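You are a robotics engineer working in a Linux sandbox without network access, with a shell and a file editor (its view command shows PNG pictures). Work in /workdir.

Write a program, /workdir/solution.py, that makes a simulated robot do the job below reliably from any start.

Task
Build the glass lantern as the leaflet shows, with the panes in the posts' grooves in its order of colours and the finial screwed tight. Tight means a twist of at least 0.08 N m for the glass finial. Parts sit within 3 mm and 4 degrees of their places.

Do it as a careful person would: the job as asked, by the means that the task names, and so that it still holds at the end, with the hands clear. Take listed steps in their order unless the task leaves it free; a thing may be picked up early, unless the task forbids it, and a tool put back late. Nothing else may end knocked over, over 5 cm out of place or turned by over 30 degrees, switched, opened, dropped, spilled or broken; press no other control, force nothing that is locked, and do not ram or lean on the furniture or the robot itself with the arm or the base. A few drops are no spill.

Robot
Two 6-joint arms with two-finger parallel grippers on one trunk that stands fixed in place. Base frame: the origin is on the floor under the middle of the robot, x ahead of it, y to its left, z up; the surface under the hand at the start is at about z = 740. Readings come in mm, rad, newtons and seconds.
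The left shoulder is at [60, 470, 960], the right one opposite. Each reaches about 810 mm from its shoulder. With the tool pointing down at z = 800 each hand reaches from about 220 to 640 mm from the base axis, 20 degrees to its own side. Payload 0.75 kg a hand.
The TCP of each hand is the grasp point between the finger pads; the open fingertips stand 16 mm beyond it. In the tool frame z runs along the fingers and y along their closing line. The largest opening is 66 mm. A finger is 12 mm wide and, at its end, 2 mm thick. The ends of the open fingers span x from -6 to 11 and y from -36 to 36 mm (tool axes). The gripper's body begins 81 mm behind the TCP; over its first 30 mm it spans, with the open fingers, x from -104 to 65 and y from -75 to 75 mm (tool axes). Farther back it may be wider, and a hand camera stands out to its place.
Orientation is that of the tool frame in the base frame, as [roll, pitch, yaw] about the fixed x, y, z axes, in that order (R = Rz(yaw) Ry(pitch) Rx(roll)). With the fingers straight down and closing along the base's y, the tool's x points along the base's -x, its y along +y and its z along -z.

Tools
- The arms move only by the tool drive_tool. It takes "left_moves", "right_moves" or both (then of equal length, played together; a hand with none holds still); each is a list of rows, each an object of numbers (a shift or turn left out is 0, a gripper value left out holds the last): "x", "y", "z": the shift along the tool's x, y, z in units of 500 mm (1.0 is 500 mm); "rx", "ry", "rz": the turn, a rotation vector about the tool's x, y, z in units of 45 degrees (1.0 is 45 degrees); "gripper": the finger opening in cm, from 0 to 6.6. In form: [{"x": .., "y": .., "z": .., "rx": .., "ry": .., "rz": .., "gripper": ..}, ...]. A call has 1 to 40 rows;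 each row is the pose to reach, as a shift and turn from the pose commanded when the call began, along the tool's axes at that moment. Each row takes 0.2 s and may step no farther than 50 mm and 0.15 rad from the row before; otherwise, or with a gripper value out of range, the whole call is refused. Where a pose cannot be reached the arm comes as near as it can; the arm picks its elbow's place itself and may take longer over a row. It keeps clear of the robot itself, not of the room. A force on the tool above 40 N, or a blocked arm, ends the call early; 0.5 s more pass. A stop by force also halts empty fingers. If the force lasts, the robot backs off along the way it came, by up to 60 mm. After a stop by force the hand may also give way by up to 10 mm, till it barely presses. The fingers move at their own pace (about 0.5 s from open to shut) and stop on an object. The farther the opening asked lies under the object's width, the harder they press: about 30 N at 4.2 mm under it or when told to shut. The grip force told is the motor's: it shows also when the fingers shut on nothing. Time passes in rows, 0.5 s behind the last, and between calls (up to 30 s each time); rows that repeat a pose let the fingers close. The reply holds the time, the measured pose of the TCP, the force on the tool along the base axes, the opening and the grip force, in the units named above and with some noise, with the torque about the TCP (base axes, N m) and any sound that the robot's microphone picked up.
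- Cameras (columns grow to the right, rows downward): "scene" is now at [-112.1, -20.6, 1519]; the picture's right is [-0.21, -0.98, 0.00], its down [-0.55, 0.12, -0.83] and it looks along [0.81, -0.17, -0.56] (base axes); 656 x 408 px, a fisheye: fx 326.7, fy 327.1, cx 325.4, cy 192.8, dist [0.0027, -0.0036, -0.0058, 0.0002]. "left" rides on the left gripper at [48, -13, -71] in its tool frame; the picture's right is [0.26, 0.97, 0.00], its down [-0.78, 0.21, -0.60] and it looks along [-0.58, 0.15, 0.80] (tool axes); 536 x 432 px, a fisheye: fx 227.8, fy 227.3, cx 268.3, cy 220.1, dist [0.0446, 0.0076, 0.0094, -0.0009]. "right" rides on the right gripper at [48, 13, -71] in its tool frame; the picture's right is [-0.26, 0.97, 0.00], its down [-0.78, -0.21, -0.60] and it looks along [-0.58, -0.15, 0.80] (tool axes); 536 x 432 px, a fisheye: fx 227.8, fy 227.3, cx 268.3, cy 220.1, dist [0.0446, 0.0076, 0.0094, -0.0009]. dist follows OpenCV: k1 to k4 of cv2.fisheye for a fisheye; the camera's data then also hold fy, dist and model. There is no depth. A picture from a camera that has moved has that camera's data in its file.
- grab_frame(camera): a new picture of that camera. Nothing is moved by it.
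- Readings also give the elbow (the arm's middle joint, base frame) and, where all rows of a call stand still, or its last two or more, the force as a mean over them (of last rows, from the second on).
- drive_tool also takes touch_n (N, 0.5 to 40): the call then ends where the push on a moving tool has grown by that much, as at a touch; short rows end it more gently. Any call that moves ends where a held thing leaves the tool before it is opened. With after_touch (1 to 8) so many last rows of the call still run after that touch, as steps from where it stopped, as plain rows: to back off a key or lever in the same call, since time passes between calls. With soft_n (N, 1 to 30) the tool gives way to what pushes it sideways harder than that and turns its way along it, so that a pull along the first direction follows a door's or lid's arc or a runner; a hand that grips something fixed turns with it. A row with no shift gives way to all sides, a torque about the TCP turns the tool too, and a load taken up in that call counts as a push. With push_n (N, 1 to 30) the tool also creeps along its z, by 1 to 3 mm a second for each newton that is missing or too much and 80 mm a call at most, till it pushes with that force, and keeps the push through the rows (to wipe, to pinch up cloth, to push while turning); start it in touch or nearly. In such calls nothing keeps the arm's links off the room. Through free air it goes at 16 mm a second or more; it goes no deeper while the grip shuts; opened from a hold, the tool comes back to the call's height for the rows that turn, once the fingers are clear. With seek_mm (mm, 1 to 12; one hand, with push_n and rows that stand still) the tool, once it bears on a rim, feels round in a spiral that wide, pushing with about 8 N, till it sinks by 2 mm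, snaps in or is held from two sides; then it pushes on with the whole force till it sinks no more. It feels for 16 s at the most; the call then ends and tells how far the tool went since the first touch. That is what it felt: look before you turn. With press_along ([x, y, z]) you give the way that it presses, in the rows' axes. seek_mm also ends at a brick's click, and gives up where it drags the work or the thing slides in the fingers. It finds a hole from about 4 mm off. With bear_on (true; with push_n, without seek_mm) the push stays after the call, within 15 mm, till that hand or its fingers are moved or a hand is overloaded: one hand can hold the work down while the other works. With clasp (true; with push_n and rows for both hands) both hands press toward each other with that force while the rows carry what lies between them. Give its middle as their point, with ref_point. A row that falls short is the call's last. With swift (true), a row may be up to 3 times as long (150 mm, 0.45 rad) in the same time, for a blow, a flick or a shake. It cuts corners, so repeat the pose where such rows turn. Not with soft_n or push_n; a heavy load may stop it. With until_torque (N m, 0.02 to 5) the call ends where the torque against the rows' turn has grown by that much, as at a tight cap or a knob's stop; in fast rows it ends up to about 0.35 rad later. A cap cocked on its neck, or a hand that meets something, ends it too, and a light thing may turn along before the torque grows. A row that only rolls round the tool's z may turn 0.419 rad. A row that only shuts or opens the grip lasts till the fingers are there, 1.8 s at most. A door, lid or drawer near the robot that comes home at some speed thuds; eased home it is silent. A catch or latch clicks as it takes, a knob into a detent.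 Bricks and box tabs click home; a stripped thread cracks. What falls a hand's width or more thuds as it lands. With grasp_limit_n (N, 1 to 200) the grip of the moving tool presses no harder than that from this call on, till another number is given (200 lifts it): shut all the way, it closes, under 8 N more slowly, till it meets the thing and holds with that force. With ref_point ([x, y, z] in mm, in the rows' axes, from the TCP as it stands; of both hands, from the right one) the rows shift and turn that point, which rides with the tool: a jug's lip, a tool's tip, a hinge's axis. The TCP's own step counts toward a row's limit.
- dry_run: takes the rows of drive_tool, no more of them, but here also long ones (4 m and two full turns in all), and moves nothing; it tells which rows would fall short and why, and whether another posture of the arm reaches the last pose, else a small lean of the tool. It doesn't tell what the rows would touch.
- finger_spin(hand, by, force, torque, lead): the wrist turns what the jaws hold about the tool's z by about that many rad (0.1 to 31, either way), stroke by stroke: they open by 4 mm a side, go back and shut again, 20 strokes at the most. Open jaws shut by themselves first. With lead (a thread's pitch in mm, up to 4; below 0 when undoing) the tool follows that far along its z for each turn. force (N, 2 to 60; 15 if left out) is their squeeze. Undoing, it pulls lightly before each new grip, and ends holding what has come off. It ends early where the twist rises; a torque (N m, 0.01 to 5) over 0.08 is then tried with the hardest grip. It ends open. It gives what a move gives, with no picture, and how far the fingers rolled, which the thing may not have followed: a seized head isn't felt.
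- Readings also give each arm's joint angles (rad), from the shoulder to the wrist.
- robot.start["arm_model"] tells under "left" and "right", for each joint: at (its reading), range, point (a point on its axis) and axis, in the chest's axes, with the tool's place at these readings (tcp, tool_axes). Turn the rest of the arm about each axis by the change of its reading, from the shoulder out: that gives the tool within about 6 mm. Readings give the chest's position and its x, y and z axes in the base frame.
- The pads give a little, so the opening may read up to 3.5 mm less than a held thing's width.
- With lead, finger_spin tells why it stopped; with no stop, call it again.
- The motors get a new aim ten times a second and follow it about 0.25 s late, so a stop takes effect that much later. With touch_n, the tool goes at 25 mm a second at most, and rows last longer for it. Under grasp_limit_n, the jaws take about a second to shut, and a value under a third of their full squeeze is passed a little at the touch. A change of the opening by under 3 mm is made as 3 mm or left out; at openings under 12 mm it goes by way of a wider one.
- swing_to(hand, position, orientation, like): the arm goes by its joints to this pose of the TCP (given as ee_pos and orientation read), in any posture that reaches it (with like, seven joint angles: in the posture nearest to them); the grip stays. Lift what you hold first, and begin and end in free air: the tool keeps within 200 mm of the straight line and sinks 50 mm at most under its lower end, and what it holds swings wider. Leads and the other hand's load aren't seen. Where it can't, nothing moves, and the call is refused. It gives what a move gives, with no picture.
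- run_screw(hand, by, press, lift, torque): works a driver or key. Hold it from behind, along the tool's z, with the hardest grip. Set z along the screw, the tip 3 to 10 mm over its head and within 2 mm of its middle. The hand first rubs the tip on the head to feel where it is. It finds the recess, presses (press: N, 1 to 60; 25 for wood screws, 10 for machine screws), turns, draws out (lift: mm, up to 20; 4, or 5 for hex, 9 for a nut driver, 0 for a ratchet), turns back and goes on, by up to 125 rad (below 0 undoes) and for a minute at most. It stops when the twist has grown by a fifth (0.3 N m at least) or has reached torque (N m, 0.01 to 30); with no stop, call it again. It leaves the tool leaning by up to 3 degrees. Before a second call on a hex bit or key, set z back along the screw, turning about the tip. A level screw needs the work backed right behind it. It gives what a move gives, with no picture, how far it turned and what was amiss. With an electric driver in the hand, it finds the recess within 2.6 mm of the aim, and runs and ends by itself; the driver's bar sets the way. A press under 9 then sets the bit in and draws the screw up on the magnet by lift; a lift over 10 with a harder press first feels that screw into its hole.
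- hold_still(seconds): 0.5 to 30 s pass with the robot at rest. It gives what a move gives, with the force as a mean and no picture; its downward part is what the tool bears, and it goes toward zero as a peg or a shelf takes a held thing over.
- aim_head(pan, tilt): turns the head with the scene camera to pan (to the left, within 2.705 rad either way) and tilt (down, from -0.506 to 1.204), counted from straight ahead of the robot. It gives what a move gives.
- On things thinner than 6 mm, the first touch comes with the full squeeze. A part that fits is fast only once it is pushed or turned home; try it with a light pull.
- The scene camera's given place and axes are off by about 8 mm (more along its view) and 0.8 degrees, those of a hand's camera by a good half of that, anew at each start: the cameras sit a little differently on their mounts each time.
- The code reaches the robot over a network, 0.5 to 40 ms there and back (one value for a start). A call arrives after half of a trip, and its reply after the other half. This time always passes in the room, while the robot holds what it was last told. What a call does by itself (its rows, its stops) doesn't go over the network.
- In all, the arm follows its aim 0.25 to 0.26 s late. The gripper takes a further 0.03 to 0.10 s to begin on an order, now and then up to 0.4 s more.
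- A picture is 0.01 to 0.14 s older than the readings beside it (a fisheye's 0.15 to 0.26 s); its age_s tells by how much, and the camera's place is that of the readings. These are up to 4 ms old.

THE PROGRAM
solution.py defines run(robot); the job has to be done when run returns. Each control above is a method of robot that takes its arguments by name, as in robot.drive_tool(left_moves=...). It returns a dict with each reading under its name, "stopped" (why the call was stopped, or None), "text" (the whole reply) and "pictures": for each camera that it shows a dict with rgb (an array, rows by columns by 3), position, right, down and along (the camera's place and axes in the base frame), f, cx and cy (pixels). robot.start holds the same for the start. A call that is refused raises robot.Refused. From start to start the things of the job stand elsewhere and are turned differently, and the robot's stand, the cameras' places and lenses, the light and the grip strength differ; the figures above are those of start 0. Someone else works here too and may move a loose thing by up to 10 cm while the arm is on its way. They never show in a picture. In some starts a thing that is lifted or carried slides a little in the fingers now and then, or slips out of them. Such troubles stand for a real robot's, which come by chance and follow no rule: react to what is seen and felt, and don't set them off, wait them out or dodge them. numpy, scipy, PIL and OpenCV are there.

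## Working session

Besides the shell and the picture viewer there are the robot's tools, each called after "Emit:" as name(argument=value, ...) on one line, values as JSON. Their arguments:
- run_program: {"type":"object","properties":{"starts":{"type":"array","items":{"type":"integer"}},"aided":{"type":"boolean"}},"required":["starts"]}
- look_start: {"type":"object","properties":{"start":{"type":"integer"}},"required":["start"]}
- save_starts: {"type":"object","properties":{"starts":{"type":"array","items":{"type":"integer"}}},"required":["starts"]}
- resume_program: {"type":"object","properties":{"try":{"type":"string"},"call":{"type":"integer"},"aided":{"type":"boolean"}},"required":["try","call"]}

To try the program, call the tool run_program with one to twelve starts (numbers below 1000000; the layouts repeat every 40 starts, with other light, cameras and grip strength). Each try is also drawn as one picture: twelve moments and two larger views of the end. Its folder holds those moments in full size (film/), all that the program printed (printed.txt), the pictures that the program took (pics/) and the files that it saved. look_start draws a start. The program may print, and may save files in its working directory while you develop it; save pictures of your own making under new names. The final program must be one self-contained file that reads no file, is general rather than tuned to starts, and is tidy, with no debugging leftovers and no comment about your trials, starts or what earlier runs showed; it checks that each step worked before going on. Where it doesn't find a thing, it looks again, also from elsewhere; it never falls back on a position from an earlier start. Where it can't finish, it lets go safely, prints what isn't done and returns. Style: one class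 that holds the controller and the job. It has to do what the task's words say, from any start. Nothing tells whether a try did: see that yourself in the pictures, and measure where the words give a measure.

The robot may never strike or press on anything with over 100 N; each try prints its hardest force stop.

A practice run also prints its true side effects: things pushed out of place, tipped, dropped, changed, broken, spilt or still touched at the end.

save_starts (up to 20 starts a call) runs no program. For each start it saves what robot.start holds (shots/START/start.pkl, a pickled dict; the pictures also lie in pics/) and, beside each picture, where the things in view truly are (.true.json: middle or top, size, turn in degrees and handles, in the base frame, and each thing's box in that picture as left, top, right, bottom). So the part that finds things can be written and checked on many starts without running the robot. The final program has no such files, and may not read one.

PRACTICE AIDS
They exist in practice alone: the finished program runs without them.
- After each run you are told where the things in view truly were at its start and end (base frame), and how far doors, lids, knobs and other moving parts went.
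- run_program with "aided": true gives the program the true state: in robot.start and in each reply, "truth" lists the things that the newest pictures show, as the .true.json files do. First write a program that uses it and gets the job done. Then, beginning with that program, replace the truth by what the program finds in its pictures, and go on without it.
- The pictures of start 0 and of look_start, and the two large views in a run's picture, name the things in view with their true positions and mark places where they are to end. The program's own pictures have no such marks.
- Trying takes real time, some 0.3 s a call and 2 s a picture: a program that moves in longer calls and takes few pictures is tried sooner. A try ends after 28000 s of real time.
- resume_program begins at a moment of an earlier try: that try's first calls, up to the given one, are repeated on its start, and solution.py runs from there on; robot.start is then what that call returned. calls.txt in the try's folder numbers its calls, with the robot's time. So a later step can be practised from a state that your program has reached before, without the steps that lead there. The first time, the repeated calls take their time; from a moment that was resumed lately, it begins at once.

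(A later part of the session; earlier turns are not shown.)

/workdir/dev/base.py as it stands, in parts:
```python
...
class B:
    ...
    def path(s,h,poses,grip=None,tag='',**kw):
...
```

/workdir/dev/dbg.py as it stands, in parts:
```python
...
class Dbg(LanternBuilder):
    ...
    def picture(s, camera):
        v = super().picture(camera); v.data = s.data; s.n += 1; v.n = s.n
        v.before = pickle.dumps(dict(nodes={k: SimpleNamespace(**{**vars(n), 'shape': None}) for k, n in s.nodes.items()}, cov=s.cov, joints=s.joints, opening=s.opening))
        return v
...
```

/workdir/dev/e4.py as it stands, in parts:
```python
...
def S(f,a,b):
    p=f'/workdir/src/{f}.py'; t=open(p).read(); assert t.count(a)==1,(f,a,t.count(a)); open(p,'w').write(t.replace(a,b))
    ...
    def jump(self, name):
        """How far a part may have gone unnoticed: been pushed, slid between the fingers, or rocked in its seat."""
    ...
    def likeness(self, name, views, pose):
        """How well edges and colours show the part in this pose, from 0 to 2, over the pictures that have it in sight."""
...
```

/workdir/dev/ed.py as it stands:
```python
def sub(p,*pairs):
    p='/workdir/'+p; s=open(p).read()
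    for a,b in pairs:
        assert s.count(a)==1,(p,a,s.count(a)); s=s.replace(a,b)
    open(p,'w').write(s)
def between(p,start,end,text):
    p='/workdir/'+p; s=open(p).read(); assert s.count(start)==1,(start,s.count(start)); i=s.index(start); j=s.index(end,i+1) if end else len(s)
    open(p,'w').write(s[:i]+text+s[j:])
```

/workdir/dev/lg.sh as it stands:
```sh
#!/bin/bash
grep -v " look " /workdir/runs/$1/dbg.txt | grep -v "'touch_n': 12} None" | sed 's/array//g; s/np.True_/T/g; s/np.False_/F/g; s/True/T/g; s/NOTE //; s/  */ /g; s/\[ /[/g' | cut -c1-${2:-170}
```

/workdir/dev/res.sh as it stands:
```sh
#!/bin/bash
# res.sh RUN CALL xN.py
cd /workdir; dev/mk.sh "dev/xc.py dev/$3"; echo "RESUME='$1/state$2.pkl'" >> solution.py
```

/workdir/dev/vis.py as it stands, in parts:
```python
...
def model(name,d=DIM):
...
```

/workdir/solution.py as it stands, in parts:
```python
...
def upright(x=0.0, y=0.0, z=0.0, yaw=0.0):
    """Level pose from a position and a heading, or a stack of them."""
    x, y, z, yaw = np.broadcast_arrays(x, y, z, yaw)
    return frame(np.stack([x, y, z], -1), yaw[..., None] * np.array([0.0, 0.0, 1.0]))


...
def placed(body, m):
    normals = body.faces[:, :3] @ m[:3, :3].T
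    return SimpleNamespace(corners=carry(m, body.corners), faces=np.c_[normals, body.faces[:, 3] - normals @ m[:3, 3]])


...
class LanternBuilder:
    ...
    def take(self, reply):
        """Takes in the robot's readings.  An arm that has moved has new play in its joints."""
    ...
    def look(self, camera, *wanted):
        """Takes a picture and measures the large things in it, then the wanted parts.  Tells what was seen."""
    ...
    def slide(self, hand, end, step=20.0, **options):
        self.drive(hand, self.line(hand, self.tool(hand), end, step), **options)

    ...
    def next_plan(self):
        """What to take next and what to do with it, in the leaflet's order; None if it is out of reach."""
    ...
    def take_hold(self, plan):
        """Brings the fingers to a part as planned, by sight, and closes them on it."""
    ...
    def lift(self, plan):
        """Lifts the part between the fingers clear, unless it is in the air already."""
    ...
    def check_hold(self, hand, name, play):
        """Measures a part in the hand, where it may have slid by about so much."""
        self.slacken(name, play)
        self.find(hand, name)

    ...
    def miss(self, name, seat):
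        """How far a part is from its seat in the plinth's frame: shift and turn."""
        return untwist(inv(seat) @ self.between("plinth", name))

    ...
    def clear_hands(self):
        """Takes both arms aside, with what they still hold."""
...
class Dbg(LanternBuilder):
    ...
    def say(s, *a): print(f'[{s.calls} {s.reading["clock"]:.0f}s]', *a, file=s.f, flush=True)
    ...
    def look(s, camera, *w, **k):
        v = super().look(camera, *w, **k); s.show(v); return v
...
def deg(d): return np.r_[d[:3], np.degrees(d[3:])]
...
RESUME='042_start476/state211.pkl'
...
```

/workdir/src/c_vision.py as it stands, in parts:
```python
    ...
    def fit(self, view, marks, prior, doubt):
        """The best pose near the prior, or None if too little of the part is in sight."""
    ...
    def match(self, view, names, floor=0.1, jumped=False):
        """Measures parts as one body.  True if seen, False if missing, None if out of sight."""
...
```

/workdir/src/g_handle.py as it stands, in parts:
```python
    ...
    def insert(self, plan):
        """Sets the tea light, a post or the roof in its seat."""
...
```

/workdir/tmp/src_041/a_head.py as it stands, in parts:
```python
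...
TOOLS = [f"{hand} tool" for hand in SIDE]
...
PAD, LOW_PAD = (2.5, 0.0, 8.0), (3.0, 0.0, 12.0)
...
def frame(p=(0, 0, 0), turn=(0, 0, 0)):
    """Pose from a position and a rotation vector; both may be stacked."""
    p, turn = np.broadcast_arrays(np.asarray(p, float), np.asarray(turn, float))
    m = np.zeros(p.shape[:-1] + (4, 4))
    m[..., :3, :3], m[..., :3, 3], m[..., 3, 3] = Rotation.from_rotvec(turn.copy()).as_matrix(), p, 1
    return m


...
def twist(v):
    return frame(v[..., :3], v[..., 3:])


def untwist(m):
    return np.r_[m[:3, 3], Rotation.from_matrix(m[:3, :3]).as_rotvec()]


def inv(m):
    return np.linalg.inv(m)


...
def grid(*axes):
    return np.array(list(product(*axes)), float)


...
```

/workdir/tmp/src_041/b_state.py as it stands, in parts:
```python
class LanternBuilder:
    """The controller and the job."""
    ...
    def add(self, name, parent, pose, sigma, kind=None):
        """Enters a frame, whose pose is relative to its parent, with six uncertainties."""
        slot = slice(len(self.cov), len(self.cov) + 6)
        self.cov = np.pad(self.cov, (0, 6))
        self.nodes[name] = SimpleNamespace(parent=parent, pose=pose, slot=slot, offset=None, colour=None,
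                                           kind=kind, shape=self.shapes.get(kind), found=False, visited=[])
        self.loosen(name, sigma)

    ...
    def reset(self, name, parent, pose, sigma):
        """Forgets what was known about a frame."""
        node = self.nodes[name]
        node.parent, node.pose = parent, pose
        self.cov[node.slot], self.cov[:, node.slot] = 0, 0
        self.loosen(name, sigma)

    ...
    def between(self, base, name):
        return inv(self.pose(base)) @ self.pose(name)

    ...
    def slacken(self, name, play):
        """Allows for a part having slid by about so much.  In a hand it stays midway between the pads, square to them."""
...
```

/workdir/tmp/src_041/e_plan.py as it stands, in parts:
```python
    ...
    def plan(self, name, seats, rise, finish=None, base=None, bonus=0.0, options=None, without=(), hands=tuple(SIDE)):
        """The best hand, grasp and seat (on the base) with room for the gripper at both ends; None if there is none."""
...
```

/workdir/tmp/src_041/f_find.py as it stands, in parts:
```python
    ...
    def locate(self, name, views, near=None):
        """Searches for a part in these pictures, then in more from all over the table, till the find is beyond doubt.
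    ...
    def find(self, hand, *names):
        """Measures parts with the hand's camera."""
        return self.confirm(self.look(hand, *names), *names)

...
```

```bash
cd /workdir; dev/lg.sh 044_start476 140 | grep -v "pick\|width\|DUMP" | sed 's/ F \[.*//'
```

```text
[211 346s] PLAN pane 3 glaze right 0.55 0.15 [-43. 0. 24.]
[225 368s] ease [5.5 3.2]
[225 368s] BIAS pane 3 (0, 0, 11)
[227 370s] go (28, 0, -8, 0.2) [-6.6 1.4 135.8 0.1 11.2 -0.2] [-42.3 43.3] [T, T, T]
[229 372s] go (28, 0, 8, 0.2) [-11.1 1.5 114.7 -0. 11.4 -0. ] [-42.6 43.2] [T, T, T]
[231 378s] go (44, 0, 8, 0.17) [7.3 -1.1 112.7 -0.2 9.9 -0.3] [-42.4 43.5] [T, T, T]
[233 383s] jump post 2 [-0. -0.2 -0.3 -3.2 -0.2 -0.1] 0.76 0.89 0.51 0.66
[233 383s] go (38.5, 0, 11, 0) [1.1 0.2 104.6 -0. 0.1 -0. ] [-42.2 36.5] [T, T, T]
[235 388s] go (38.5, 0, 20, 0) [-3.2 3.4 104.7 0.9 0.8 -0.1] [-42.9 33.2] [T, T, T]
[237 390s] jump pane 3 [2.7 -0.1 0.3 -0.1 -1.4 -0.1] 0.92 0.98 0.7 0.76
[237 390s] go (38.5, 0, 24, 0) [-4.3 4. 104.1 1.1 0.1 -0.2] [-44.8 32.4] [T, T, T]
[237 390s] RESULT False
[239 392s] ease [5.5 3.7]
[241 394s] go (28, 0, -8, 0.2) [8.2 -3.1 126.7 -0.8 -11.6 0. ] [-42.7 42.5] [T, T, T]
[243 396s] go (28, 0, 8, 0.2) [8.7 0.9 113.1 0.1 -11.6 0.3] [-42.9 43.4] [T, T, T]
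[245 401s] go (44, 0, 8, 0.17) [-6.1 3.5 113.1 0.2 -9.8 -0.1] [-41.8 43.2] [T, T, T]
[247 406s] go (38.5, 0, 11, 0) [-1.7 -0.4 105.3 -0.1 -0.1 0. ] [-43.1 43.9] [T, T, T]
[249 411s] go (38.5, 0, 20, 0) [0.7 -0.3 96.3 0. 0.3 -0.2] [-42.9 43.5] [T, T, T]
[251 413s] go (38.5, 0, 24, 0) [-0.4 1.3 92.8 0.2 0.4 -0.1] [-43.2 43.1] [T, T, T]
[253 415s] go (38.5, 0, 40, 0) [0.6 1.3 74.6 0.3 0.2 -0.1] [-42.8 43.4] [T, T, T]
[255 418s] go (38.5, 0, 65, 0) [1.2 0.3 49.7 0. -0.1 0. ] [-42.5 45.1] [T, T, T]
[256 422s] home [0.1 -0.7 0.2 0.1 -0.2 0. ]
[259 426s] seated pane 3 [0.1 -0.7 -0.3 -0. -0.2 0.1]
[259 426s] PLAN pane 0 glaze right 0.46 0.45 [0. 43. 24.]
[270 444s] ease [2.2 5.5]
[270 444s] BIAS pane 0 (0, 0, -10)
[272 446s] go (28, 0, -8, 0.2) [10.9 -1.9 132.6 0.1 -11.1 -0.8] [42.6 -43.4] [T, T, T]
[274 448s] go (28, 0, 8, 0.2) [10.9 0. 118.5 0.4 -12.1 0.1] [43.4 -43.7] [T, T, T]
[276 454s] go (44, 0, 8, 0.17) [-6.3 -1.2 113.9 -0.1 -10.3 0.3] [42.7 -49.6] [T, T, T]
[278 459s] go (38.5, 0, 11, 0) [-1.8 -0.7 99.7 -0.3 -0. 0.2] [43. -44.8] [T, T, T]
[280 463s] go (38.5, 0, 20, 0) [1.9 0.5 94.9 -0. -0.2 0.1] [43.7 -43.3] [T, T, T]
[282 465s] go (38.5, 0, 24, 0) [1.9 0.2 91.5 0.1 -0.5 -0.5] [43.2 -43.1] [T, T, T]
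[284 467s] go (38.5, 0, 40, 0) [0.7 1.2 76.6 0.2 -0.3 -0.1] [42.8 -43. ] [T, T, T]
[286 470s] go (38.5, 0, 65, 0) [1.8 0.5 51.4 0.1 -0.2 0.4] [43.3 -43. ] [T, T, T]
[287 470s] REPLY drive_tool {'touch_n': 12} stopped in row 20 (right hand): the force on the tool changed by as much as was asked; the comma
[287 476s] home [1.4 0.8 9.3 0.2 -0.5 0.1]
[287 476s] RESULT T
[290 479s] seated pane 0 [2. 0.3 8.6 -0.6 0.6 0.3]
[290 479s] SETBACK the pane 0 is not in its seat
[296 488s] PLAN pane 0 glaze left 0.54 0.15 [0. 43. 24.] F
[300 497s] jump pane 0 [-0. -1.4 0.7 1.2 -0.8 -0.1] 0.74 0.97 0.48 0.71
[310 510s] jump pane 0 [-1.7 0.5 -9. 0.3 1.2 0.2] 0.89 1.02 0.79 0.88
[312 511s] ease [3.9 5.5]
[314 513s] go (28, 0, -8, 0.2) [9.9 -1.4 132.1 -0.1 -11.3 0. ] [41.9 -43.9] [T, T, T]
[316 515s] go (28, 0, 8, 0.2) [10.6 0.2 118.6 -0.1 -11.9 0.4] [41.7 -44. ] [T, T, T]
[318 521s] go (44, 0, 8, 0.17) [-6.1 2.3 110.6 0.3 -10.1 -0.1] [41.8 -50.4] [T, T, T]
[320 526s] go (38.5, 0, 11, 0) [-1.4 1.2 104.1 0.5 0.2 -0.2] [44.9 -44.6] [T, T, T]
[322 530s] go (38.5, 0, 20, 0) [3.9 -1.3 95.9 -0.6 -0.3 0.4] [45.6 -43.6] [T, T, T]
[324 532s] go (38.5, 0, 24, 0) [1.5 0.1 90.7 0. 0.2 0.1] [45.2 -43.5] [T, T, T]
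[326 534s] go (38.5, 0, 40, 0) [-0.2 -1.2 77.1 0.2 0.2 -0.1] [44.9 -43.7] [T, T, T]
[328 536s] go (38.5, 0, 65, 0) [-1.1 -0.6 48.4 -0.1 -0.1 -0.3] [44. -45.] [T, T, T]
[329 541s] home [-0.6 1.5 -0.2 0.2 -0.1 -0. ]
[332 544s] seated pane 0 [-0.6 1.1 0. -0.1 0. -0.2]
[332 544s] PLAN pane 2 glaze right 0.5 0.45 [43. -0. 24.]
[344 565s] jump plinth [1.5 -1.3 -0. -0. -0. -0.3] 0.52 0.57 0.46 0.51
[344 565s] ease [5.5 2.8]
[344 565s] BIAS pane 2 (0, 0, 8)
[346 567s] go (28, 0, -8, 0.2) [-8.1 2.2 130.5 -0. 11.4 0.1] [-42. 43.] [T, T, None]
[348 569s] go (28, 0, 8, 0.2) [-9. 1.3 116.6 -0.1 11.5 0.2] [-41.7 44.4] [T, T, T]
[350 575s] go (44, 0, 8, 0.17) [4.9 -4.6 109.3 -0.5 9.8 -0.1] [-42.6 52.6] [T, T, T]
[352 580s] go (38.5, 0, 11, 0) [1.6 1.1 104.8 -0.1 0.3 -0.2] [-43.1 45.1] [T, T, T]
[354 584s] go (38.5, 0, 20, 0) [-1.1 -0. 97. 0.3 -0.2 0.1] [-42.9 45. ] [T, T, T]
[356 586s] go (38.5, 0, 24, 0) [-1.9 -1.5 91.2 0.2 0.1 -0. ] [-44. 45.] [T, T, T]
[358 588s] go (38.5, 0, 40, 0) [-1.2 0.2 78. -0. 0.3 -0.1] [-43.4 44.8] [T, T, T]
[360 591s] go (38.5, 0, 65, 0) [0.9 -0.6 49.8 -0.1 -0.2 -0.4] [-45.1 43.9] [T, T, T]
[361 596s] home [1. -1.6 -4.5 -0.2 -0.2 -0.1]
[361 596s] RESULT T
[364 599s] seated pane 2 [1. -1.2 -2.6 -0.7 -0.1 -0.7]
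[364 599s] PLAN pane 1 glaze right 0.55 0.15 [0. -43. 24.]
[377 618s] ease [4.2 5.5]
[377 618s] BIAS pane 1 (0, 6, 0)
[379 620s] jump pane 1 [-1.1 -1.3 11.6 -0.5 -1.6 0.3] 0.63 0.81 0.45 0.63
[379 620s] go (28, 0, -8, 0.2) [4.7 2.4 141.5 -1.6 -12.9 1. ] [-42.9 43.1] [T, T, T]
[381 622s] jump pane 1 [-0.2 -0.9 4.1 -0.2 -0.7 -0. ] 0.73 0.86 0.58 0.68
[381 622s] go (28, 0, 8, 0.2) [14.5 3. 127.1 -0.4 -13.6 -0.4] [-43. 43.1] [T, T, None]
[383 629s] jump pane 1 [3.8 -0.6 -4.4 -0.6 -2.2 -1. ] 0.7 0.86 0.48 0.64
[383 629s] go (44, 0, 8, 0.17) [3.8 0.3 117.6 -0.5 -14.7 -1.4] [-42.5 44.6] [T, T, T]
[385 634s] jump pane stand [-0.1 -3.3 -0.3 0. 0. 0.3] 0.81 1.19 0.55 0.94
[385 634s] jump pane 1 [13.1 -0.5 4.4 -0.1 -7.8 0.3] 0.66 0.71 0.52 0.54
[385 634s] go (38.5, 0, 11, 0) [14.5 1.3 111.9 0.1 -12.3 0.6] [-43.2 44.5] [T, T, None]
[387 639s] jump plinth [2.5 -10.6 -0.1 -0. -0. 0.5] 0.55 0.72 0.52 0.63
[387 639s] jump post 2 [-0.2 0.3 0.2 -4.5 3.3 0.2] 0.44 0.64 0.4 0.57
[387 639s] SETBACK the pane 1 is not seen where it should be
[391 648s] jump plinth [5.2 6.1 -0.1 -0. -0. 4.1] 0.47 0.93 0.32 0.75 F
[393 648s] PLAN pane 1 glaze right 0.55 0.15 [0. -43. 24.] F
[395 653s] SETBACK the pane 1 is not seen where it should be
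[401 661s] PLAN pane 1 glaze right 0.55 0.15 [0. -43. 24.] F
[403 667s] SETBACK the pane 1 is not seen where it should be
[409 674s] PLAN pane 1 glaze right 0.55 0.15 [0. -43. 24.] F
[411 680s] SETBACK the pane 1 is not seen where it should be
[417 688s] PLAN pane 1 glaze right 0.55 0.15 [0. -43. 24.] F
[419 694s] SETBACK the pane 1 is not seen where it should be
[425 702s] PLAN pane 1 glaze right 0.55 0.15 [0. -43. 24.] F
[427 707s] SETBACK the pane 1 is not seen where it should be
[430 711s] REPLY drive_tool {'touch_n': 8} stopped in row 11 (right hand): the force on the tool changed by as much as was asked; the comman
```

```bash
cd /workdir/dev; python - <<'EOF'
from e4 import *
S(F,'''    def read_front(self, view):''','''    def locate_in_hand(self, view, plan):
        """Searches for the held part in all the ways that it can have slid or swung between the pads."""
        name, tool, finds = plan.name, f"{plan.hand} tool", [(0, inv(plan.grasp))]
        for x, z, swing in grid((-8, 8), (-16, 0, 16), np.linspace(-0.6, 0.6, 7)):
            pose = frame(np.add(PAD, (x, 0, z)), (0, swing, 0)) @ inv(plan.grasp @ frame(PAD))
            self.reset(name, tool, pose, (0.5, 0.5, 0.5, 0.01, 0.01, 0.01))
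            prior, doubt = self.between(plan.hand, name), self.doubt(plan.hand, name) + self.jump(name)
            marks = self.marks(view, [name], prior)
            if fit := self.fit(view, marks, prior, doubt):
                finds.append((len(marks.points) * (fit.quality - 0.5), pose @ twist(fit.shift)))
        self.reset(name, tool, max(finds, key=lambda find: find[0])[1], (1, 1, 1, 0.02, 0.02, 0.02))

    def read_front(self, view):''')
S(F,'''            else:
                standing = name in self.seated or self.nodes[name].parent in TOOLS
                lost = doubtful and not standing and self.likeness(name, views, self.pose(name)) < 1.2
            if lost:
                self.locate(name, views + more, near)
''','''            else:
                standing = name in self.seated or self.nodes[name].parent in TOOLS
                lost = doubtful and not standing and self.likeness(name, views, self.pose(name)) < 1.2
            if lost:
                self.locate(name, views + more, near)
            elif doubtful and self.held and self.held.name == name:
                self.locate_in_hand(next(view for view in views if view.camera == self.held.hand), self.held)
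''')
EOF
cat > j7.py <<'EOF'
# wide in-hand search against the tracked pose
import sys,glob,pickle,time,numpy as np
sys.path.insert(0,'/workdir')
exec(''.join(open(f).read() for f in sorted(glob.glob('/workdir/src/[a-z]_*.py'))))
np.set_printoptions(precision=1,suppress=True,linewidth=200)
class R:
    start=pickle.load(open(sorted(glob.glob('/workdir/shots/*/start.pkl'))[0],'rb')); Refused=Exception
    def grab_frame(s,camera): return {'pictures':{camera:s.d}}
def load(path,casts=None):
    d=pickle.load(open(path,'rb')); r=R(); b=LanternBuilder(r); vars(b).update(pickle.loads(d['before']))
    for n in b.nodes.values(): n.shape=b.shapes.get(n.kind)
    r.d=d['data']
    if casts: b.casts=casts
    return b,d
if __name__=='__main__':
  rnd=np.random.default_rng(1)
  for run in sys.argv[1:]:
    files=sorted(glob.glob(f'/workdir/runs/{run}/v*.pkl')); casts={}; last=None; count=0
    for f in files:
        b,d=load(f); b.casts=casts
        if d['camera'] not in casts: b.picture(d['camera'])
        held=[n for n,x in b.nodes.items() if x.parent==d['camera']+' tool' and x.found]
        count=count+1 if held and held==last else 0; last=held
        if count!=1 or held[0]=='pane stand': continue
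        n,h=held[0],d['camera']; true=inv(d['poses'][h+' tool'])@d['poses'][n]
        e=rnd.uniform(-1,1,3)*(8,20,0.5); wrong=frame(np.add(PAD,(e[0],0,e[1])),(0,e[2],0))@inv(frame(PAD))@true
        v=b.picture(h); t=time.time(); b.locate_in_hand(v,SimpleNamespace(name=n,hand=h,grasp=inv(wrong))); t=time.time()-t
        b.slacken(n,0.7); seen=b.match(v,[n]); m=untwist(inv(true)@b.nodes[n].pose)
        print(run[-3:],f[-7:-4],n,e*(1,1,57),'->',m[:3],np.degrees(m[3:]),seen,f'{t:.0f}s',flush=True)
EOF
nproc; for r in 042_start476 042_start1498 037_start418 037_start426; do OMP_NUM_THREADS=1 python j7.py $r > ../tmp/j7_$r.txt 2>&1 & done; wait; cat ../tmp/j7_*.txt | sed 's/  */ /g'
```

```text
2
418 019 finial [ 0.2 18. -20.3] -> [-0.2 0.1 0.1] [ 0.2 0.4 -0.1] True 5s
418 025 plinth [ 7.2 -7.5 -4.4] -> [-0. 0.1 -0. ] [ 0. -0.1 0. ] True 9s
418 037 tea light [ 5.2 -3.6 2.8] -> [-0. -0. 0.1] [-0. 0.1 -0.1] True 6s
418 046 post 2 [-7.6 10.1 2.2] -> [0.3 0.1 0. ] [ 0.1 -0.6 -0. ] True 6s
418 055 post 1 [ -2.7 11.5 -11.2] -> [ 0. -0. 0.] [ 0. -0. -0.3] True 6s
418 064 post 0 [ -0.7 -14.6 -5.5] -> [ 0.1 -1.2 1.6] [-0.6 -0.1 0.2] True 8s
418 077 post 3 [-4.7 -9.5 14.3] -> [ 0.1 0. -0.4] [-0.1 0.3 -0.4] True 7s
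418 088 post 2 [-3.5 -0.6 27.4] -> [-0.1 -0.1 -0.1] [-0. 0.1 0.1] True 8s
418 101 pane 1 [7.4 9. 2.3] -> [-0.2 0.1 -0.3] [ 0.1 0.2 -0. ] True 7s
418 114 pane 2 [ -3.6 -13.6 26.8] -> [0.2 0. 0.3] [-0. -0.2 -0. ] True 8s
418 127 pane 0 [ 0.3 -15.4 7. ] -> [-0.1 0. 0.6] [-0. -0. 0.] True 8s
418 140 pane 3 [ 4.4 4.5 23.8] -> [0.1 0. 0.2] [ 0. -0.1 -0. ] True 5s
418 154 roof [-7.4 1.1 -2.3] -> [ 0. -0.1 -0. ] [0.3 0. 0.2] True 9s
418 173 finial [-7. 5.7 20.1] -> [ 0.1 -0. -0. ] [-0.2 -0.3 0. ] True 5s
426 014 plinth [ 0.2 18. -20.3] -> [ 0. -0. -0.] [ 0. -0. 0.] True 9s
426 024 tea light [ 7.2 -7.5 -4.4] -> [-0.3 -0. -0. ] [-0.4 0.1 -0.4] True 8s
426 034 post 2 [ 5.2 -3.6 2.8] -> [ 0.2 -0.7 -1.3] [-0.6 -0.2 -0.5] True 9s
426 053 post 3 [-7.6 10.1 2.2] -> [ 0. -0. 0.] [-0. 0.2 0.2] True 8s
426 090 post 3 [ -2.7 11.5 -11.2] -> [ 0.1 -0.4 -0.2] [-0.3 -0.1 0. ] True 8s
426 102 post 3 [ -0.7 -14.6 -5.5] -> [0.8 0.1 0.3] [ 0. -0.4 0.2] True 10s
426 119 post 3 [-4.7 -9.5 14.3] -> [-0. 0.2 -1.4] [-0.1 0. -0.2] True 9s
426 129 post 3 [-3.5 -0.6 27.4] -> [-1.6 -0.2 -1.1] [-0.2 1.1 -0.1] True 7s
426 141 post 1 [7.4 9. 2.3] -> [ 0.6 -1.3 1.5] [ 0.3 -0. 2.2] True 7s
426 150 post 3 [ -3.6 -13.6 26.8] -> [-0.7 0.2 2.4] [ 0.1 0.2 -0.6] True 9s
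426 164 post 0 [ 0.3 -15.4 7. ] -> [ 0.5 -2.2 4.8] [-1. -0.1 -2.2] True 9s
426 173 pane 3 [ 4.4 4.5 23.8] -> [ 0. -0. 0.] [ 0. -0. -0.] True 6s
426 187 pane 0 [-7.4 1.1 -2.3] -> [ 0.1 -0. -0.1] [-0. -0. -0.] True 3s
426 200 pane 2 [-7. 5.7 20.1] -> [ 0.1 -0. -0.4] [-0.1 -0.1 -0. ] True 3s
426 214 pane 1 [ 1.5 -9.6 19.4] -> [ 0.1 -0. -0. ] [-0. -0. 0.] True 4s
426 229 finial [ 0.2 0.4 14.4] -> [-0.1 0.1 -0.1] [-0.1 0.5 0.1] True 3s
426 235 roof [-5.6 12.8 10.4] -> [-0. -0. 0.1] [-0.1 0. -0. ] True 4s
426 251 finial [ 4.6 -12.3 17.2] -> [-0. 0. 0.] [-0. 0. 0.1] True 3s
498 011 finial [ 0.2 18. -20.3] -> [ 0. -0.1 0.1] [-0.1 -0. 0.2] True 5s
498 017 plinth [ 7.2 -7.5 -4.4] -> [-0. -0. -0.] [-0. 0. 0.] True 8s
498 027 tea light [ 5.2 -3.6 2.8] -> [ 0.1 -0. 0. ] [ 0. -0. -0.3] True 7s
498 036 post 2 [-7.6 10.1 2.2] -> [ 0.1 -0. -0. ] [-0. -0.1 -0.1] True 5s
498 045 post 1 [ -2.7 11.5 -11.2] -> [ 0.2 -1. -1.1] [-0.9 -0.1 0.3] True 7s
498 055 post 0 [ -0.7 -14.6 -5.5] -> [ 0.1 -1.1 1.2] [-0.9 -0.1 0. ] True 6s
498 064 post 3 [-4.7 -9.5 14.3] -> [-0.1 -0.1 -0.1] [-0. 0.1 -0.3] True 7s
498 074 post 2 [-3.5 -0.6 27.4] -> [-0. 0. 0.1] [-0. -0.1 -0. ] True 7s
498 083 pane 1 [7.4 9. 2.3] -> [-0.5 0.1 -1.4] [ 0.2 0.5 -0.1] True 7s
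498 096 pane 2 [ -3.6 -13.6 26.8] -> [-2.6 0.3 0.3] [ 0.1 1.3 -0.2] True 8s
498 108 pane 0 [ 0.3 -15.4 7. ] -> [-1.4 0.2 -0.6] [ 0.2 0.9 -0.2] True 8s
498 122 pane 3 [ 4.4 4.5 23.8] -> [-0. 0.1 0.4] [-0. -0.2 0.1] True 8s
498 136 roof [-7.4 1.1 -2.3] -> [-0. 0. -0.] [0. 0.1 0. ] True 7s
498 153 finial [-7. 5.7 20.1] -> [ 0.4 -0.1 -0.2] [-0.3 -0.8 0.1] True 6s
476 012 finial [ 0.2 18. -20.3] -> [ 0.2 0.1 -0. ] [-0.1 -0.6 0. ] True 6s
476 018 finial [ 7.2 -7.5 -4.4] -> [-0.1 -0.1 0.1] [-0.1 0.1 -0.1] True 7s
476 030 plinth [ 5.2 -3.6 2.8] -> [-0. -0. -0.] [-0. -0. -0.] True 8s
476 038 tea light [-7.6 10.1 2.2] -> [-0. -0. 0.] [-0.1 0.1 0.2] True 7s
476 047 post 3 [ -2.7 11.5 -11.2] -> [-0. 0.1 0. ] [ 0. -0. -0.1] True 9s
476 058 post 0 [ -0.7 -14.6 -5.5] -> [ 0. -0. 0.] [-0. -0. -0.] True 8s
476 073 post 2 [-4.7 -9.5 14.3] -> [0. 0. 0.] [-0. -0. 0.] True 9s
476 082 post 1 [-3.5 -0.6 27.4] -> [0. 0. 0.] [ 0. -0. 0.1] True 6s
476 092 pane 3 [7.4 9. 2.3] -> [ 0. 0. -0.9] [-0.1 -0.1 0. ] True 6s
476 104 pane 0 [ -3.6 -13.6 26.8] -> [-2.4 0.7 7.4] [ 0.6 1.8 -0.2] True 8s
476 117 pane 2 [ 0.3 -15.4 7. ] -> [ 0.2 -0. 0.1] [ 0. -0. -0.] True 8s
476 130 pane 1 [ 4.4 4.5 23.8] -> [-0. -0. 0.1] [-0. -0. -0.] True 8s
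476 142 roof [-7.4 1.1 -2.3] -> [0. 0. 0.] [ 0. -0. 0.] True 8s
476 156 finial [-7. 5.7 20.1] -> [-0.6 0.1 0.4] [-0. 1.2 -0. ] True 3s
```

```bash
cd /workdir/dev; python - <<'EOF'
from e4 import *
S(G,'''        """Lets go of a part in its seat and checks it there, from farther back if the fingers hide it."""''','''        """Lets go of a part in its seat and checks it there, again from farther back if in doubt."""''')
S(G,'''        if not self.look(hand, name).seen[name]:
''','''        if not self.look(hand, name).seen[name] or self.miss(name, plan.seat)[2] > 3:
''')
EOF
cat > x18.py <<'EOF'
def shifted(model, d):
    d = np.array(d, float); m = SimpleNamespace(**vars(model))
    m.edges = model.edges + d; m.solids = [placed(s, frame(d)) for s in model.solids]; m.paint = {c: p + d for c, p in model.paint.items()}
    return m
def job(b):
    b.load(RESUME); b.take(b.robot.start); b.doubtful = {}
    plan = b.next_plan(); b.say('PLAN', plan.name, plan.hand, plan.score, np.arccos(-plan.grasp[2, 2])); b.take_hold(plan); b.lift(plan)
    true = plan.seat; b.settle = lambda p: None
    for d in BIAS:
        plan.seat = frame((*d, 0)) @ true; b.say('BIAS', d)
        try: b.insert(plan); b.say('RESULT in', b.miss(plan.name, true)[:3])
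        except Setback as e: b.say('RESULT', e)
        b.slide(plan.hand, upright(z=30) @ b.tool(plan.hand), 4); b.check_hold(plan.hand, plan.name, 1.0)
        b.say('swing', deg(untwist(plan.grasp @ b.nodes[plan.name].pose)))
    plan.seat = true; del b.settle; b.insert(plan); b.clear_hands()
EOF
cd ..; dev/res.sh 042_start1498 81 x18.py; echo "BIAS=[(0,0),(2.5,0),(-2.5,0),(0,2.5),(0,-2.5),(3.5,0),(-3.5,0),(0,3.5),(0,-3.5)]" >> solution.py
```

```text
1984 solution.py
```

Emit:
resume_program(try="042_start1498", call=81)

```text
start 1498: the program ran to its end; ended at 909 s after 386 calls; force stops 0; side effects: ln post1 is still touched; picture: runs/045_start1498/film.png
truly, at the start (base frame, mm): lantern plinth middle [484.0, 50.0, 755.0], turned -92.0 degrees; grooved corner post middle [529.0, 334.0, 812.0], turned -109.0 degrees; grooved corner post middle [511.0, 282.0, 812.0], turned -109.0 degrees; grooved corner post middle [493.0, 229.0, 812.0], turned -19.0 degrees; grooved corner post middle [476.0, 177.0, 812.0], turned 161.0 degrees; teal lantern pane middle [685.0, -182.0, 802.0], turned -96.0 degrees; yellow lantern pane middle [605.0, -173.0, 802.0], turned -96.0 degrees; red lantern pane middle [669.0, -293.0, 802.0], turned -96.0 degrees; blue lantern pane middle [593.0, -285.0, 802.0], turned -96.0 degrees; battery tea light middle [434.0, -290.0, 759.0], turned 55.0 degrees; lantern roof middle [638.0, 48.0, 765.0], turned 82.0 degrees; glass finial middle [379.0, -29.0, 754.0], turned -109.0 degrees; post stand middle [502.0, 256.0, 751.0], turned -109.0 degrees; pane stand middle [637.0, -233.0, 753.0], turned -96.0 degrees
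truly, at the end (base frame, mm): lantern plinth middle [403.0, -73.0, 755.0], turned -89.0 degrees; grooved corner post middle [529.0, 334.0, 812.0], turned -109.0 degrees; grooved corner post middle [440.0, -95.0, 889.0], turned -145.0 degrees; grooved corner post middle [493.0, 229.0, 812.0], turned -19.0 degrees; grooved corner post middle [476.0, 177.0, 812.0], turned 161.0 degrees; teal lantern pane middle [630.0, -337.0, 802.0], turned -94.0 degrees; yellow lantern pane middle [550.0, -332.0, 802.0], turned -94.0 degrees; red lantern pane middle [622.0, -449.0, 802.0], turned -94.0 degrees; blue lantern pane middle [541.0, -446.0, 802.0], turned -95.0 degrees; battery tea light middle [402.0, -73.0, 783.0], turned 61.0 degrees; lantern roof middle [638.0, 48.0, 765.0], turned 82.0 degrees; glass finial middle [375.0, -404.0, 754.0], turned -87.0 degrees; pane stand middle [585.0, -392.0, 753.0], turned -94.0 degrees; post stand middle [502.0, 256.0, 751.0], turned -109.0 degrees; lantern leaflet middle [852.0, 46.0, 873.0], turned -87.0 degrees
ise Setback(f"the {name} is not seen where it should be")
<run_path>.Setback: the post 2 is not seen where it should be
```

```bash
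cd /workdir; dev/lg.sh 045_start1498 140 | grep -v "pick\|width\|DUMP\|dock\|swept\|jump" | sed 's/ F \[.*//'
```

```text
[81 148s] PLAN post 2 left -0.04681288122036856 0.9
[84 157s] grooves post 2 [37. 25.8 10.2 9.7] 0
[91 166s] BIAS (0, 0)
[93 171s] ease [-2.9 -10. -10. 1.5]
[100 188s] seen [0.9 1.1 9.6 11.2 8. 1.8]
[101 193s] home [-0.5 1.1 -0.2 -0.1 -0. -0.1]
[101 193s] RESULT in [-0.5 1.1 -0.2]
[103 196s] swing [3.4 0.2 2.3 0.3 -4.3 2. ]
[103 196s] BIAS (2.5, 0)
[105 198s] ease [-2.6 -10. -10. -2.1]
[112 215s] seen [-3.8 -9.9 -1. 10.5 10.4 -0.9]
[114 217s] ease [-3.1 -10. -10. -2.6]
[119 221s] REPLY drive_tool {} None | left hand out of reach, approached as far as the arm can: row 14 (row 14: joint 2 at its end (1 is at 
[121 233s] seen [-6.3 2.1 9.4 9. 9.3 -0.1]
[123 235s] ease [-3.7 -10. -10. -3.2]
[130 254s] seen [4.7 -10.2 11.3 9.3 9. -1. ]
[132 256s] ease [-3.6 -10. -10. -1.3]
[139 274s] seen [4. -12.5 2.4 8.8 10.7 -1.3]
[141 276s] ease [-4.5 -10. -10. 1.4]
[148 295s] seen [5.8 -12.2 8.9 9.1 9.5 -0.9]
[150 296s] ease [-4.5 -10. -10. 1.3]
[157 315s] seen [5.6 -12.3 6.9 8.9 9.9 -0.9]
[159 317s] RESULT the post 2 does not go in
[161 320s] swing [-33. 4. 3. 2.3 8.2 1. ]
[161 320s] BIAS (-2.5, 0)
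[163 322s] ease [-4.2 -10. -10. 0.3]
[170 339s] seen [6.1 -10.3 8.3 9.3 9.1 -0.9]
[172 341s] ease [-4.1 -10. -10. -0.4]
[179 360s] seen [4.8 -10.9 3.7 9.2 9.7 -0.8]
[181 362s] ease [-4. -10. -10. -2.2]
[188 380s] seen [6.7 -11.7 7.4 9.1 10.1 -0.5]
[190 382s] ease [-4.1 -10. -10. -0.6]
[197 402s] seen [6.9 -11.2 8.4 9.4 8.7 -0.9]
[199 403s] ease [-3.9 -10. -10. -3.5]
[206 424s] seen [7.1 -9.3 17.9 9.7 10.1 -0.7]
[208 426s] ease [-4.2 -10. -10. 1.8]
[215 445s] seen [5.1 -11.2 6.2 9.2 10. -0.9]
[217 447s] RESULT the post 2 does not go in
[219 449s] swing [-34.7 5.1 2.2 2.8 7.1 0.6]
[219 449s] BIAS (0, 2.5)
[221 451s] ease [-4.2 -10. -10. 1.8]
[228 469s] seen [5.7 -11.1 6.6 9.2 10.1 -1. ]
[230 471s] ease [-4.2 -10. -10. 2. ]
[237 489s] seen [5.5 -11.2 9.5 9.3 9.5 -0.9]
[239 491s] ease [-4.2 -10. -10. 1.8]
[246 510s] seen [6.6 -9.6 9.2 9.7 9. -0.8]
[248 512s] ease [-4.1 -10. -10. 1.4]
[255 531s] seen [5.2 -12.4 4.6 9.1 9.6 -0.8]
[257 533s] ease [-4.1 -10. -10. 1.2]
[264 552s] seen [6.1 -11.8 7.2 9.1 10.3 -0.7]
[266 554s] ease [-4.1 -10. -10. 1.5]
[273 572s] seen [7.8 -9. 14.2 9.9 9.4 -1. ]
[275 574s] RESULT the post 2 does not go in
[277 577s] swing [-34.1 5.6 2. 3. 6.6 0.4]
[277 577s] BIAS (0, -2.5)
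[279 578s] ease [-4.1 -10. -10. 0.8]
[286 596s] seen [4.4 -11.9 1.2 8.8 9.9 -0.7]
[288 598s] ease [-4. -10. -10. 0.4]
[295 617s] seen [4.2 -10.8 3.7 9.1 10.1 -0.7]
[297 618s] ease [-4. -10. -10. 0.2]
[304 637s] seen [5.8 -10.1 7.7 9.5 10. -0.9]
[306 639s] ease [-4. -10. -10. 0.3]
[313 658s] seen [4.9 -13.2 3.5 8.9 10.6 -1. ]
[315 660s] ease [-4. -10. -10. 0.7]
[322 679s] seen [4.4 -13.8 0.8 8.8 10.4 -0.7]
[324 681s] ease [-4.1 -10. -10. 0.9]
[331 700s] seen [4.5 -12.9 4.7 9.1 9.4 -0.9]
[333 701s] RESULT the post 2 does not go in
[335 704s] swing [-33.6 5.9 1.5 3.1 5.5 0.3]
[335 704s] BIAS (3.5, 0)
[337 706s] ease [-4. -10. -10. 0.4]
[344 724s] seen [-5. -11.5 -2.1 8.7 10.3 -0.3]
[346 726s] ease [-4. -10. -10. -3.6]
[352 738s] REPLY drive_tool {} None | left hand out of reach, approached as far as the arm can: row 12 (row 12: joint 2 at its end (1 is at 
[353 741s] seen [-1.4 -9.1 4.8 9.4 9.6 -0. ]
[355 743s] ease [-3.9 -10. -10. -3.5]
[360 747s] REPLY drive_tool {} None | left hand out of reach, approached as far as the arm can: row 11 (row 11: joint 2 at its end (1 is at 
[362 758s] seen [-2.4 -9.3 13. 9.7 10.2 -0.5]
[364 760s] ease [-3.9 -10. -10. -3.5]
[371 779s] seen [-0.1 -15.8 4.5 9. 10.2 -0.8]
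[373 781s] ease [-4. -10. -10. -3.5]
[378 786s] REPLY drive_tool {} None | left hand out of reach, approached as far as the arm can: row 4 (row 4: joint 2 at its end (1 is at th
[380 796s] seen [-11.2 -7.4 -8.5 8.6 10.4 0.2]
[382 798s] ease [-3.9 -10. -10. -3.4]
[389 818s] seen [1.8 -8.3 17.4 9.8 13.1 -0.4]
[391 820s] RESULT the post 2 does not go in
[393 823s] swing [-55.2 6.4 3.7 3.4 15.9 0.4]
[393 823s] BIAS (-3.5, 0)
[395 824s] ease [-10. -10. -10. -10.]
[398 827s] REPLY drive_tool {} None | left hand out of reach, approached as far as the arm can: row 1 (row 1: joint 2 at its end (1 is at th
[400 828s] REPLY drive_tool {} None | left hand out of reach, approached as far as the arm can: row 25 (row 25: joint 2 at its end (1 is at 
[401 834s] seen [-22.8 -24.5 12.6 -9.7 9.8 0.4]
[403 836s] ease [-10. -10. -10. -10.]
[406 838s] REPLY drive_tool {} None | left hand out of reach, approached as far as the arm can: row 3 (row 3: joint 2 at its end (1 is at th
[408 839s] REPLY drive_tool {} None | left hand out of reach, approached as far as the arm can: row 20 (row 20: joint 2 at its end (1 is at 
[409 844s] seen [-21.8 -21.1 9. -9.5 9.2 0.3]
[411 846s] ease [-10. -10. -10. -10.]
[414 848s] REPLY drive_tool {} None | left hand out of reach, approached as far as the arm can: row 3 (row 3: joint 2 at its end (1 is at th
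[416 849s] REPLY drive_tool {} None | left hand out of reach, approached as far as the arm can: row 21 (row 21: joint 2 at its end (1 is at 
[417 854s] seen [-21.7 -23.4 7. -9.2 9.9 0.2]
[419 856s] ease [-10. -10. -10. -10.]
[424 860s] REPLY drive_tool {} None | left hand out of reach, approached as far as the arm can: row 1 (row 1: joint 2 at its end (1 is at th
[425 861s] seen [-20.6 -23. 17.2 -9.6 9.6 0.2]
[427 863s] ease [-10. -10. -10. -10.]
[430 865s] REPLY drive_tool {} None | left hand out of reach, approached as far as the arm can: row 2 (row 2: joint 2 at its end (1 is at th
[433 872s] seen [-22.2 -24.4 9.5 -9.7 9.7 0.3]
[435 874s] ease [-10. -10. -10. -10.]
[438 876s] REPLY drive_tool {} None | left hand out of reach, approached as far as the arm can: row 3 (row 3: joint 2 at its end (1 is at th
[440 877s] REPLY drive_tool {} None | left hand out of reach, approached as far as the arm can: row 7 (row 7: joint 2 at its end (1 is at th
[441 880s] seen [-21.3 -25.5 13.5 -9.5 10. -0.2]
[443 882s] RESULT the post 2 does not go in
[445 884s] swing [-52.5 6.6 2.9 3.5 14.4 0.3]
[445 884s] BIAS (0, 3.5)
[447 886s] ease [-5.1 -10. -10. -10. ]
[450 888s] REPLY drive_tool {} None | left hand out of reach, approached as far as the arm can: row 2 (row 2: joint 2 at its end (1 is at th
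[452 890s] REPLY drive_tool {} None | left hand out of reach, approached as far as the arm can: row 18 (row 18: joint 2 at its end (1 is at 
[453 894s] seen [-23.1 -21.4 20.3 -9.2 9. 0.3]
[454 894s] REPLY drive_tool {} None | left hand out of reach, approached as far as the arm can: row 2 (row 2: joint 2 at its end (1 is at th
[455 896s] ease [-5.1 -10. -10. -10. ]
[456 896s] REPLY drive_tool {} None | left hand out of reach, approached as far as the arm can: row 1 (row 1: joint 2 at its end (1 is at th
[458 897s] REPLY drive_tool {} None | left hand out of reach, approached as far as the arm can: row 1 (row 1: joint 2 at its end (1 is at th
[460 898s] REPLY drive_tool {} None | left hand out of reach, approached as far as the arm can: row 1 (row 1: joint 2 at its end (1 is at th
[461 899s] seen [-33.7 -26.8 -31.4 -10.9 12.6 0.8]
[463 901s] ease [-4.6 -10. -10. -10. ]
[465 906s] RESULT the post 2 is not seen where it should be
[467 909s] Traceback (most recent call last):
 File "solution.py", line 1953, in run
 try: job(b)
 ~~~^^^
 File "solution.py", line 1982, in job
 b.slide(plan.hand, upright(z=30) @ b.tool(plan.hand), 4); b.check_hold(plan.hand, plan.name, 1.0)
 ~~~~~~~~~~~~^^^^^^^^^^^^^^^^^^^^^^^^^^^
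 File "solution.py", line 1558, in check_hold
 self.find(hand, name)
 ~~~~~~~~~^^^^^^^^^^^^
 File "solution.py", line 1476, in find
 return self.confirm(self.look(hand, *names), *names)
 ~~~~~~~~~~~~^^^^^^^^^^^^^^^^^^^^^^^^^^^^^^^^^
 File "solution.py", line 1471, in confirm
 raise Setback(f"the {name} is not seen where it should be")
<run_path>.Setback: the post 2 is not seen where it should be
```

```bash
cd /workdir; grep -a "^\[\(9[3-9]\|1[0-3][0-9]\) " runs/045_start1498/dbg.txt | sed 's/array//g; s/NOTE //; s/  */ /g; s/\[ /[/g' | cut -c1-170
```

```text
[93 171s] look 36 left plinth 36 q0.93 c0.49 s7, pane stand 227 q0.65 c0.87 s1, post 2 190 q0.86 c0.60 s1
[93 171s] ease [-2.9 -10. -10. 1.5] F [1.1 -1.8 0. ]
[95 173s] look 37 left plinth 58 q0.95 c0.47 s4, pane stand 173 q0.65 c0.92 s1, post 2 196 q0.82 c0.64 s1
[97 174s] look 38 left plinth 62 q0.93 c0.53 s1, pane stand 153 q0.62 c0.87 s1, post 2 200 q0.82 c0.61 s0
[97 174s] dock post 2 [-2.2 -0.1 -4.4 -0.3 0.5 -0. ] F [-2.8 4.1 -0.2]
[99 188s] swept [1. -1.2 9.7 9.7 9.9 -0.2] F [-1. 2.8 1.9]
[100 188s] jump post 2 [0. 1.8 0. 1.3 -1.4 1.4] 0.89 0.96 0.72 0.81 F [-1. 2.8 1.9]
[100 188s] look 39 left plinth 65 q0.91 c0.55 s1, pane stand 164 q0.63 c0.84 s0, post 2 195 q0.82 c0.63 s3
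[100 188s] seen [0.9 1.1 9.6 11.2 8. 1.8] F [-1. 2.8 1.9]
[101 193s] home [-0.5 1.1 -0.2 -0.1 -0. -0.1] F [-3. 3.5 4.1]
[101 193s] RESULT in [-0.5 1.1 -0.2]
[103 196s] jump post 2 [1.8 -1.5 1.1 -0.6 -0.9 1.5] 0.96 1.02 0.82 0.86 F [0.1 -1.1 -1.4]
[103 196s] look 40 left plinth 49 q0.96 c0.56 s1, pane stand 209 q0.61 c0.88 s2, post 2 201 q0.87 c0.63 s1
[103 196s] swing [3.4 0.2 2.3 0.3 -4.3 2. ]
[103 196s] BIAS (2.5, 0)
[105 198s] look 41 left plinth 86 q0.95 c0.68 s1, pane stand 115 q0.67 c0.90 s2, post 2 210 q0.80 c0.61 s7
[105 198s] ease [-2.6 -10. -10. -2.1] F [-0.4 2.8 4.4]
[107 199s] jump post 2 [-3.9 -1.6 0.3 -0.6 1. 0.6] 0.65 1.0 0.48 0.83 F [-0.7 -0.2 -0.5]
[107 199s] look 42 left plinth 72 q0.87 c0.54 s3, pane stand 171 q0.65 c0.89 s2, post 2 192 q0.84 c0.65 s1
[109 201s] jump post 2 [-1.6 0.3 -0.9 0.2 1.1 0.1] 0.88 0.98 0.69 0.78 F [-2. 2.5 3.4]
[109 201s] look 43 left plinth 64 q0.93 c0.50 s0, pane stand 156 q0.66 c0.88 s0, post 2 204 q0.80 c0.67 s0
[109 201s] dock post 2 [-3.9 -4.7 -4.8 -0.2 1.2 0. ] F [-2. 2.5 3.4]
[111 215s] swept [1.1 -12.6 -4.4 8.9 10.4 -1. ] F [-1.1 0.9 0. ]
[112 215s] jump post 2 [-3.7 2.4 2. 1.6 -0.3 1.3] 0.64 0.81 0.44 0.61 F [-1.1 0.9 0. ]
[112 215s] look 44 left plinth 71 q0.79 c0.52 s0, pane stand 151 q0.63 c0.90 s0, post 2 184 q0.58 c0.75 s2
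[112 215s] seen [-3.8 -9.9 -1. 10.5 10.4 -0.9] F [-1.1 0.9 0. ]
[114 217s] look 45 left plinth 73 q0.84 c0.56 s0, pane stand 128 q0.65 c0.82 s0, post 2 175 q0.56 c0.84 s4
[114 217s] ease [-3.1 -10. -10. -2.6] F [-0.6 1. 0.2]
[116 219s] jump plinth [-1.3 -8.2 0.3 -0. 0. -0.5] 0.41 0.92 0.29 0.78 F [-0.6 1. 0.1]
[116 219s] jump pane stand [-6.4 -7.7 0.7 -0. 0.1 1.7] 0.73 0.8 0.47 0.54 F [-0.6 1. 0.1]
[116 219s] look 46 left plinth 64 q0.70 c0.45 s0, pane stand 197 q0.51 c0.92 s0, post 2 212 q0.55 c0.82 s3
[118 221s] jump pane stand [8.1 8.8 -0.2 0. -0. -0.9] 0.7 0.9 0.51 0.67 F [0.3 0. -0.4]
[118 221s] jump post 2 [-5.6 0.5 0.3 0.5 3.3 0.4] 0.79 0.86 0.55 0.63 F [0.3 0. -0.4]
[118 221s] look 47 left plinth 71 q0.56 c0.47 s1, pane stand 116 q0.68 c0.82 s0, post 2 158 q0.63 c0.81 s0
[118 221s] dock post 2 [-18.3 -12.9 -25.3 -0.3 5.9 0.2] F [0.3 0. -0.4]
[119 221s] REPLY drive_tool {} None | left hand out of reach, approached as far as the arm can: row 14 (row 14: joint 2 at its end (1 is at the shoulder); short by 8.0 mm
[120 233s] swept [-7.8 2.8 9.8 9.6 9.8 0.1] F [0.6 0. -1.7]
[121 233s] look 48 left pane stand 197 q0.44 c0.67 s4 NO, post 2 203 q0.61 c0.75 s8
[121 233s] seen [-6.3 2.1 9.4 9. 9.3 -0.1] F [0.6 0. -1.7]
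[123 235s] jump post 2 [-1.3 -0.1 -2.4 0.2 -0.6 1. ] 0.79 0.84 0.58 0.62 F [-1.8 0.3 -0.2]
[123 235s] look 49 left plinth 32 q0.92 c0.50 s0, pane stand 269 q0.51 c0.87 s0, post 2 194 q0.64 c0.79 s1
[123 235s] ease [-3.7 -10. -10. -3.2] F [-1.8 0.3 -0.2]
[125 237s] jump plinth [0.7 8.7 -0.1 0. -0. 0.5] 0.42 0.97 0.28 0.85 F [-1.5 2.2 -0.2]
[125 237s] look 50 left plinth 42 q0.95 c0.44 s0, pane stand 174 q0.64 c0.91 s1, post 2 189 q0.62 c0.77 s2
[127 238s] look 51 left plinth 41 q0.89 c0.46 s3, pane stand 183 q0.66 c0.89 s1, post 2 195 q0.64 c0.75 s2
[127 238s] dock post 2 [-4.4 3. -7.2 -0.4 0.6 0.4] F [2.6 -3.1 -1.6]
[129 254s] swept [5.2 -9.2 11.3 9.4 9.4 -0.8] F [-0.7 0.9 1.5]
[130 254s] look 52 left plinth 37 q0.85 c0.57 s1, pane stand 239 q0.67 c0.89 s2, post 2 195 q0.61 c0.78 s7
[130 254s] seen [4.7 -10.2 11.3 9.3 9. -1. ] F [-0.7 0.9 1.5]
[132 256s] look 53 left plinth 33 q0.89 c0.29 s0, pane stand 250 q0.67 c0.85 s2, post 2 193 q0.63 c0.79 s6
[132 256s] ease [-3.6 -10. -10. -1.3] F [2.3 -2.2 -0.7]
[134 258s] look 54 left plinth 31 q0.94 c0.50 s0, pane stand 233 q0.63 c0.91 s1, post 2 193 q0.61 c0.77 s2
[136 259s] jump post 2 [-3.9 -0.1 0.3 0. 2.2 0.4] 0.83 0.88 0.61 0.65 F [0.1 -0.2 0.7]
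[136 259s] look 55 left plinth 30 q0.93 c0.41 s0, pane stand 217 q0.64 c0.89 s0, post 2 186 q0.67 c0.78 s0
[136 259s] dock post 2 [-3.1 0.6 2.2 0.1 1.8 0.8] F [0.1 -0.2 0.7]
[138 274s] swept [4.1 -12.2 2.7 8.9 10.3 -0.9] F [-3.4 4. 0. ]
[139 274s] look 56 left plinth 38 q0.83 c0.56 s0, pane stand 235 q0.69 c0.93 s1, post 2 190 q0.65 c0.75 s5
[139 274s] seen [4. -12.5 2.4 8.8 10.7 -1.3] F [-3.4 4. 0. ]
```

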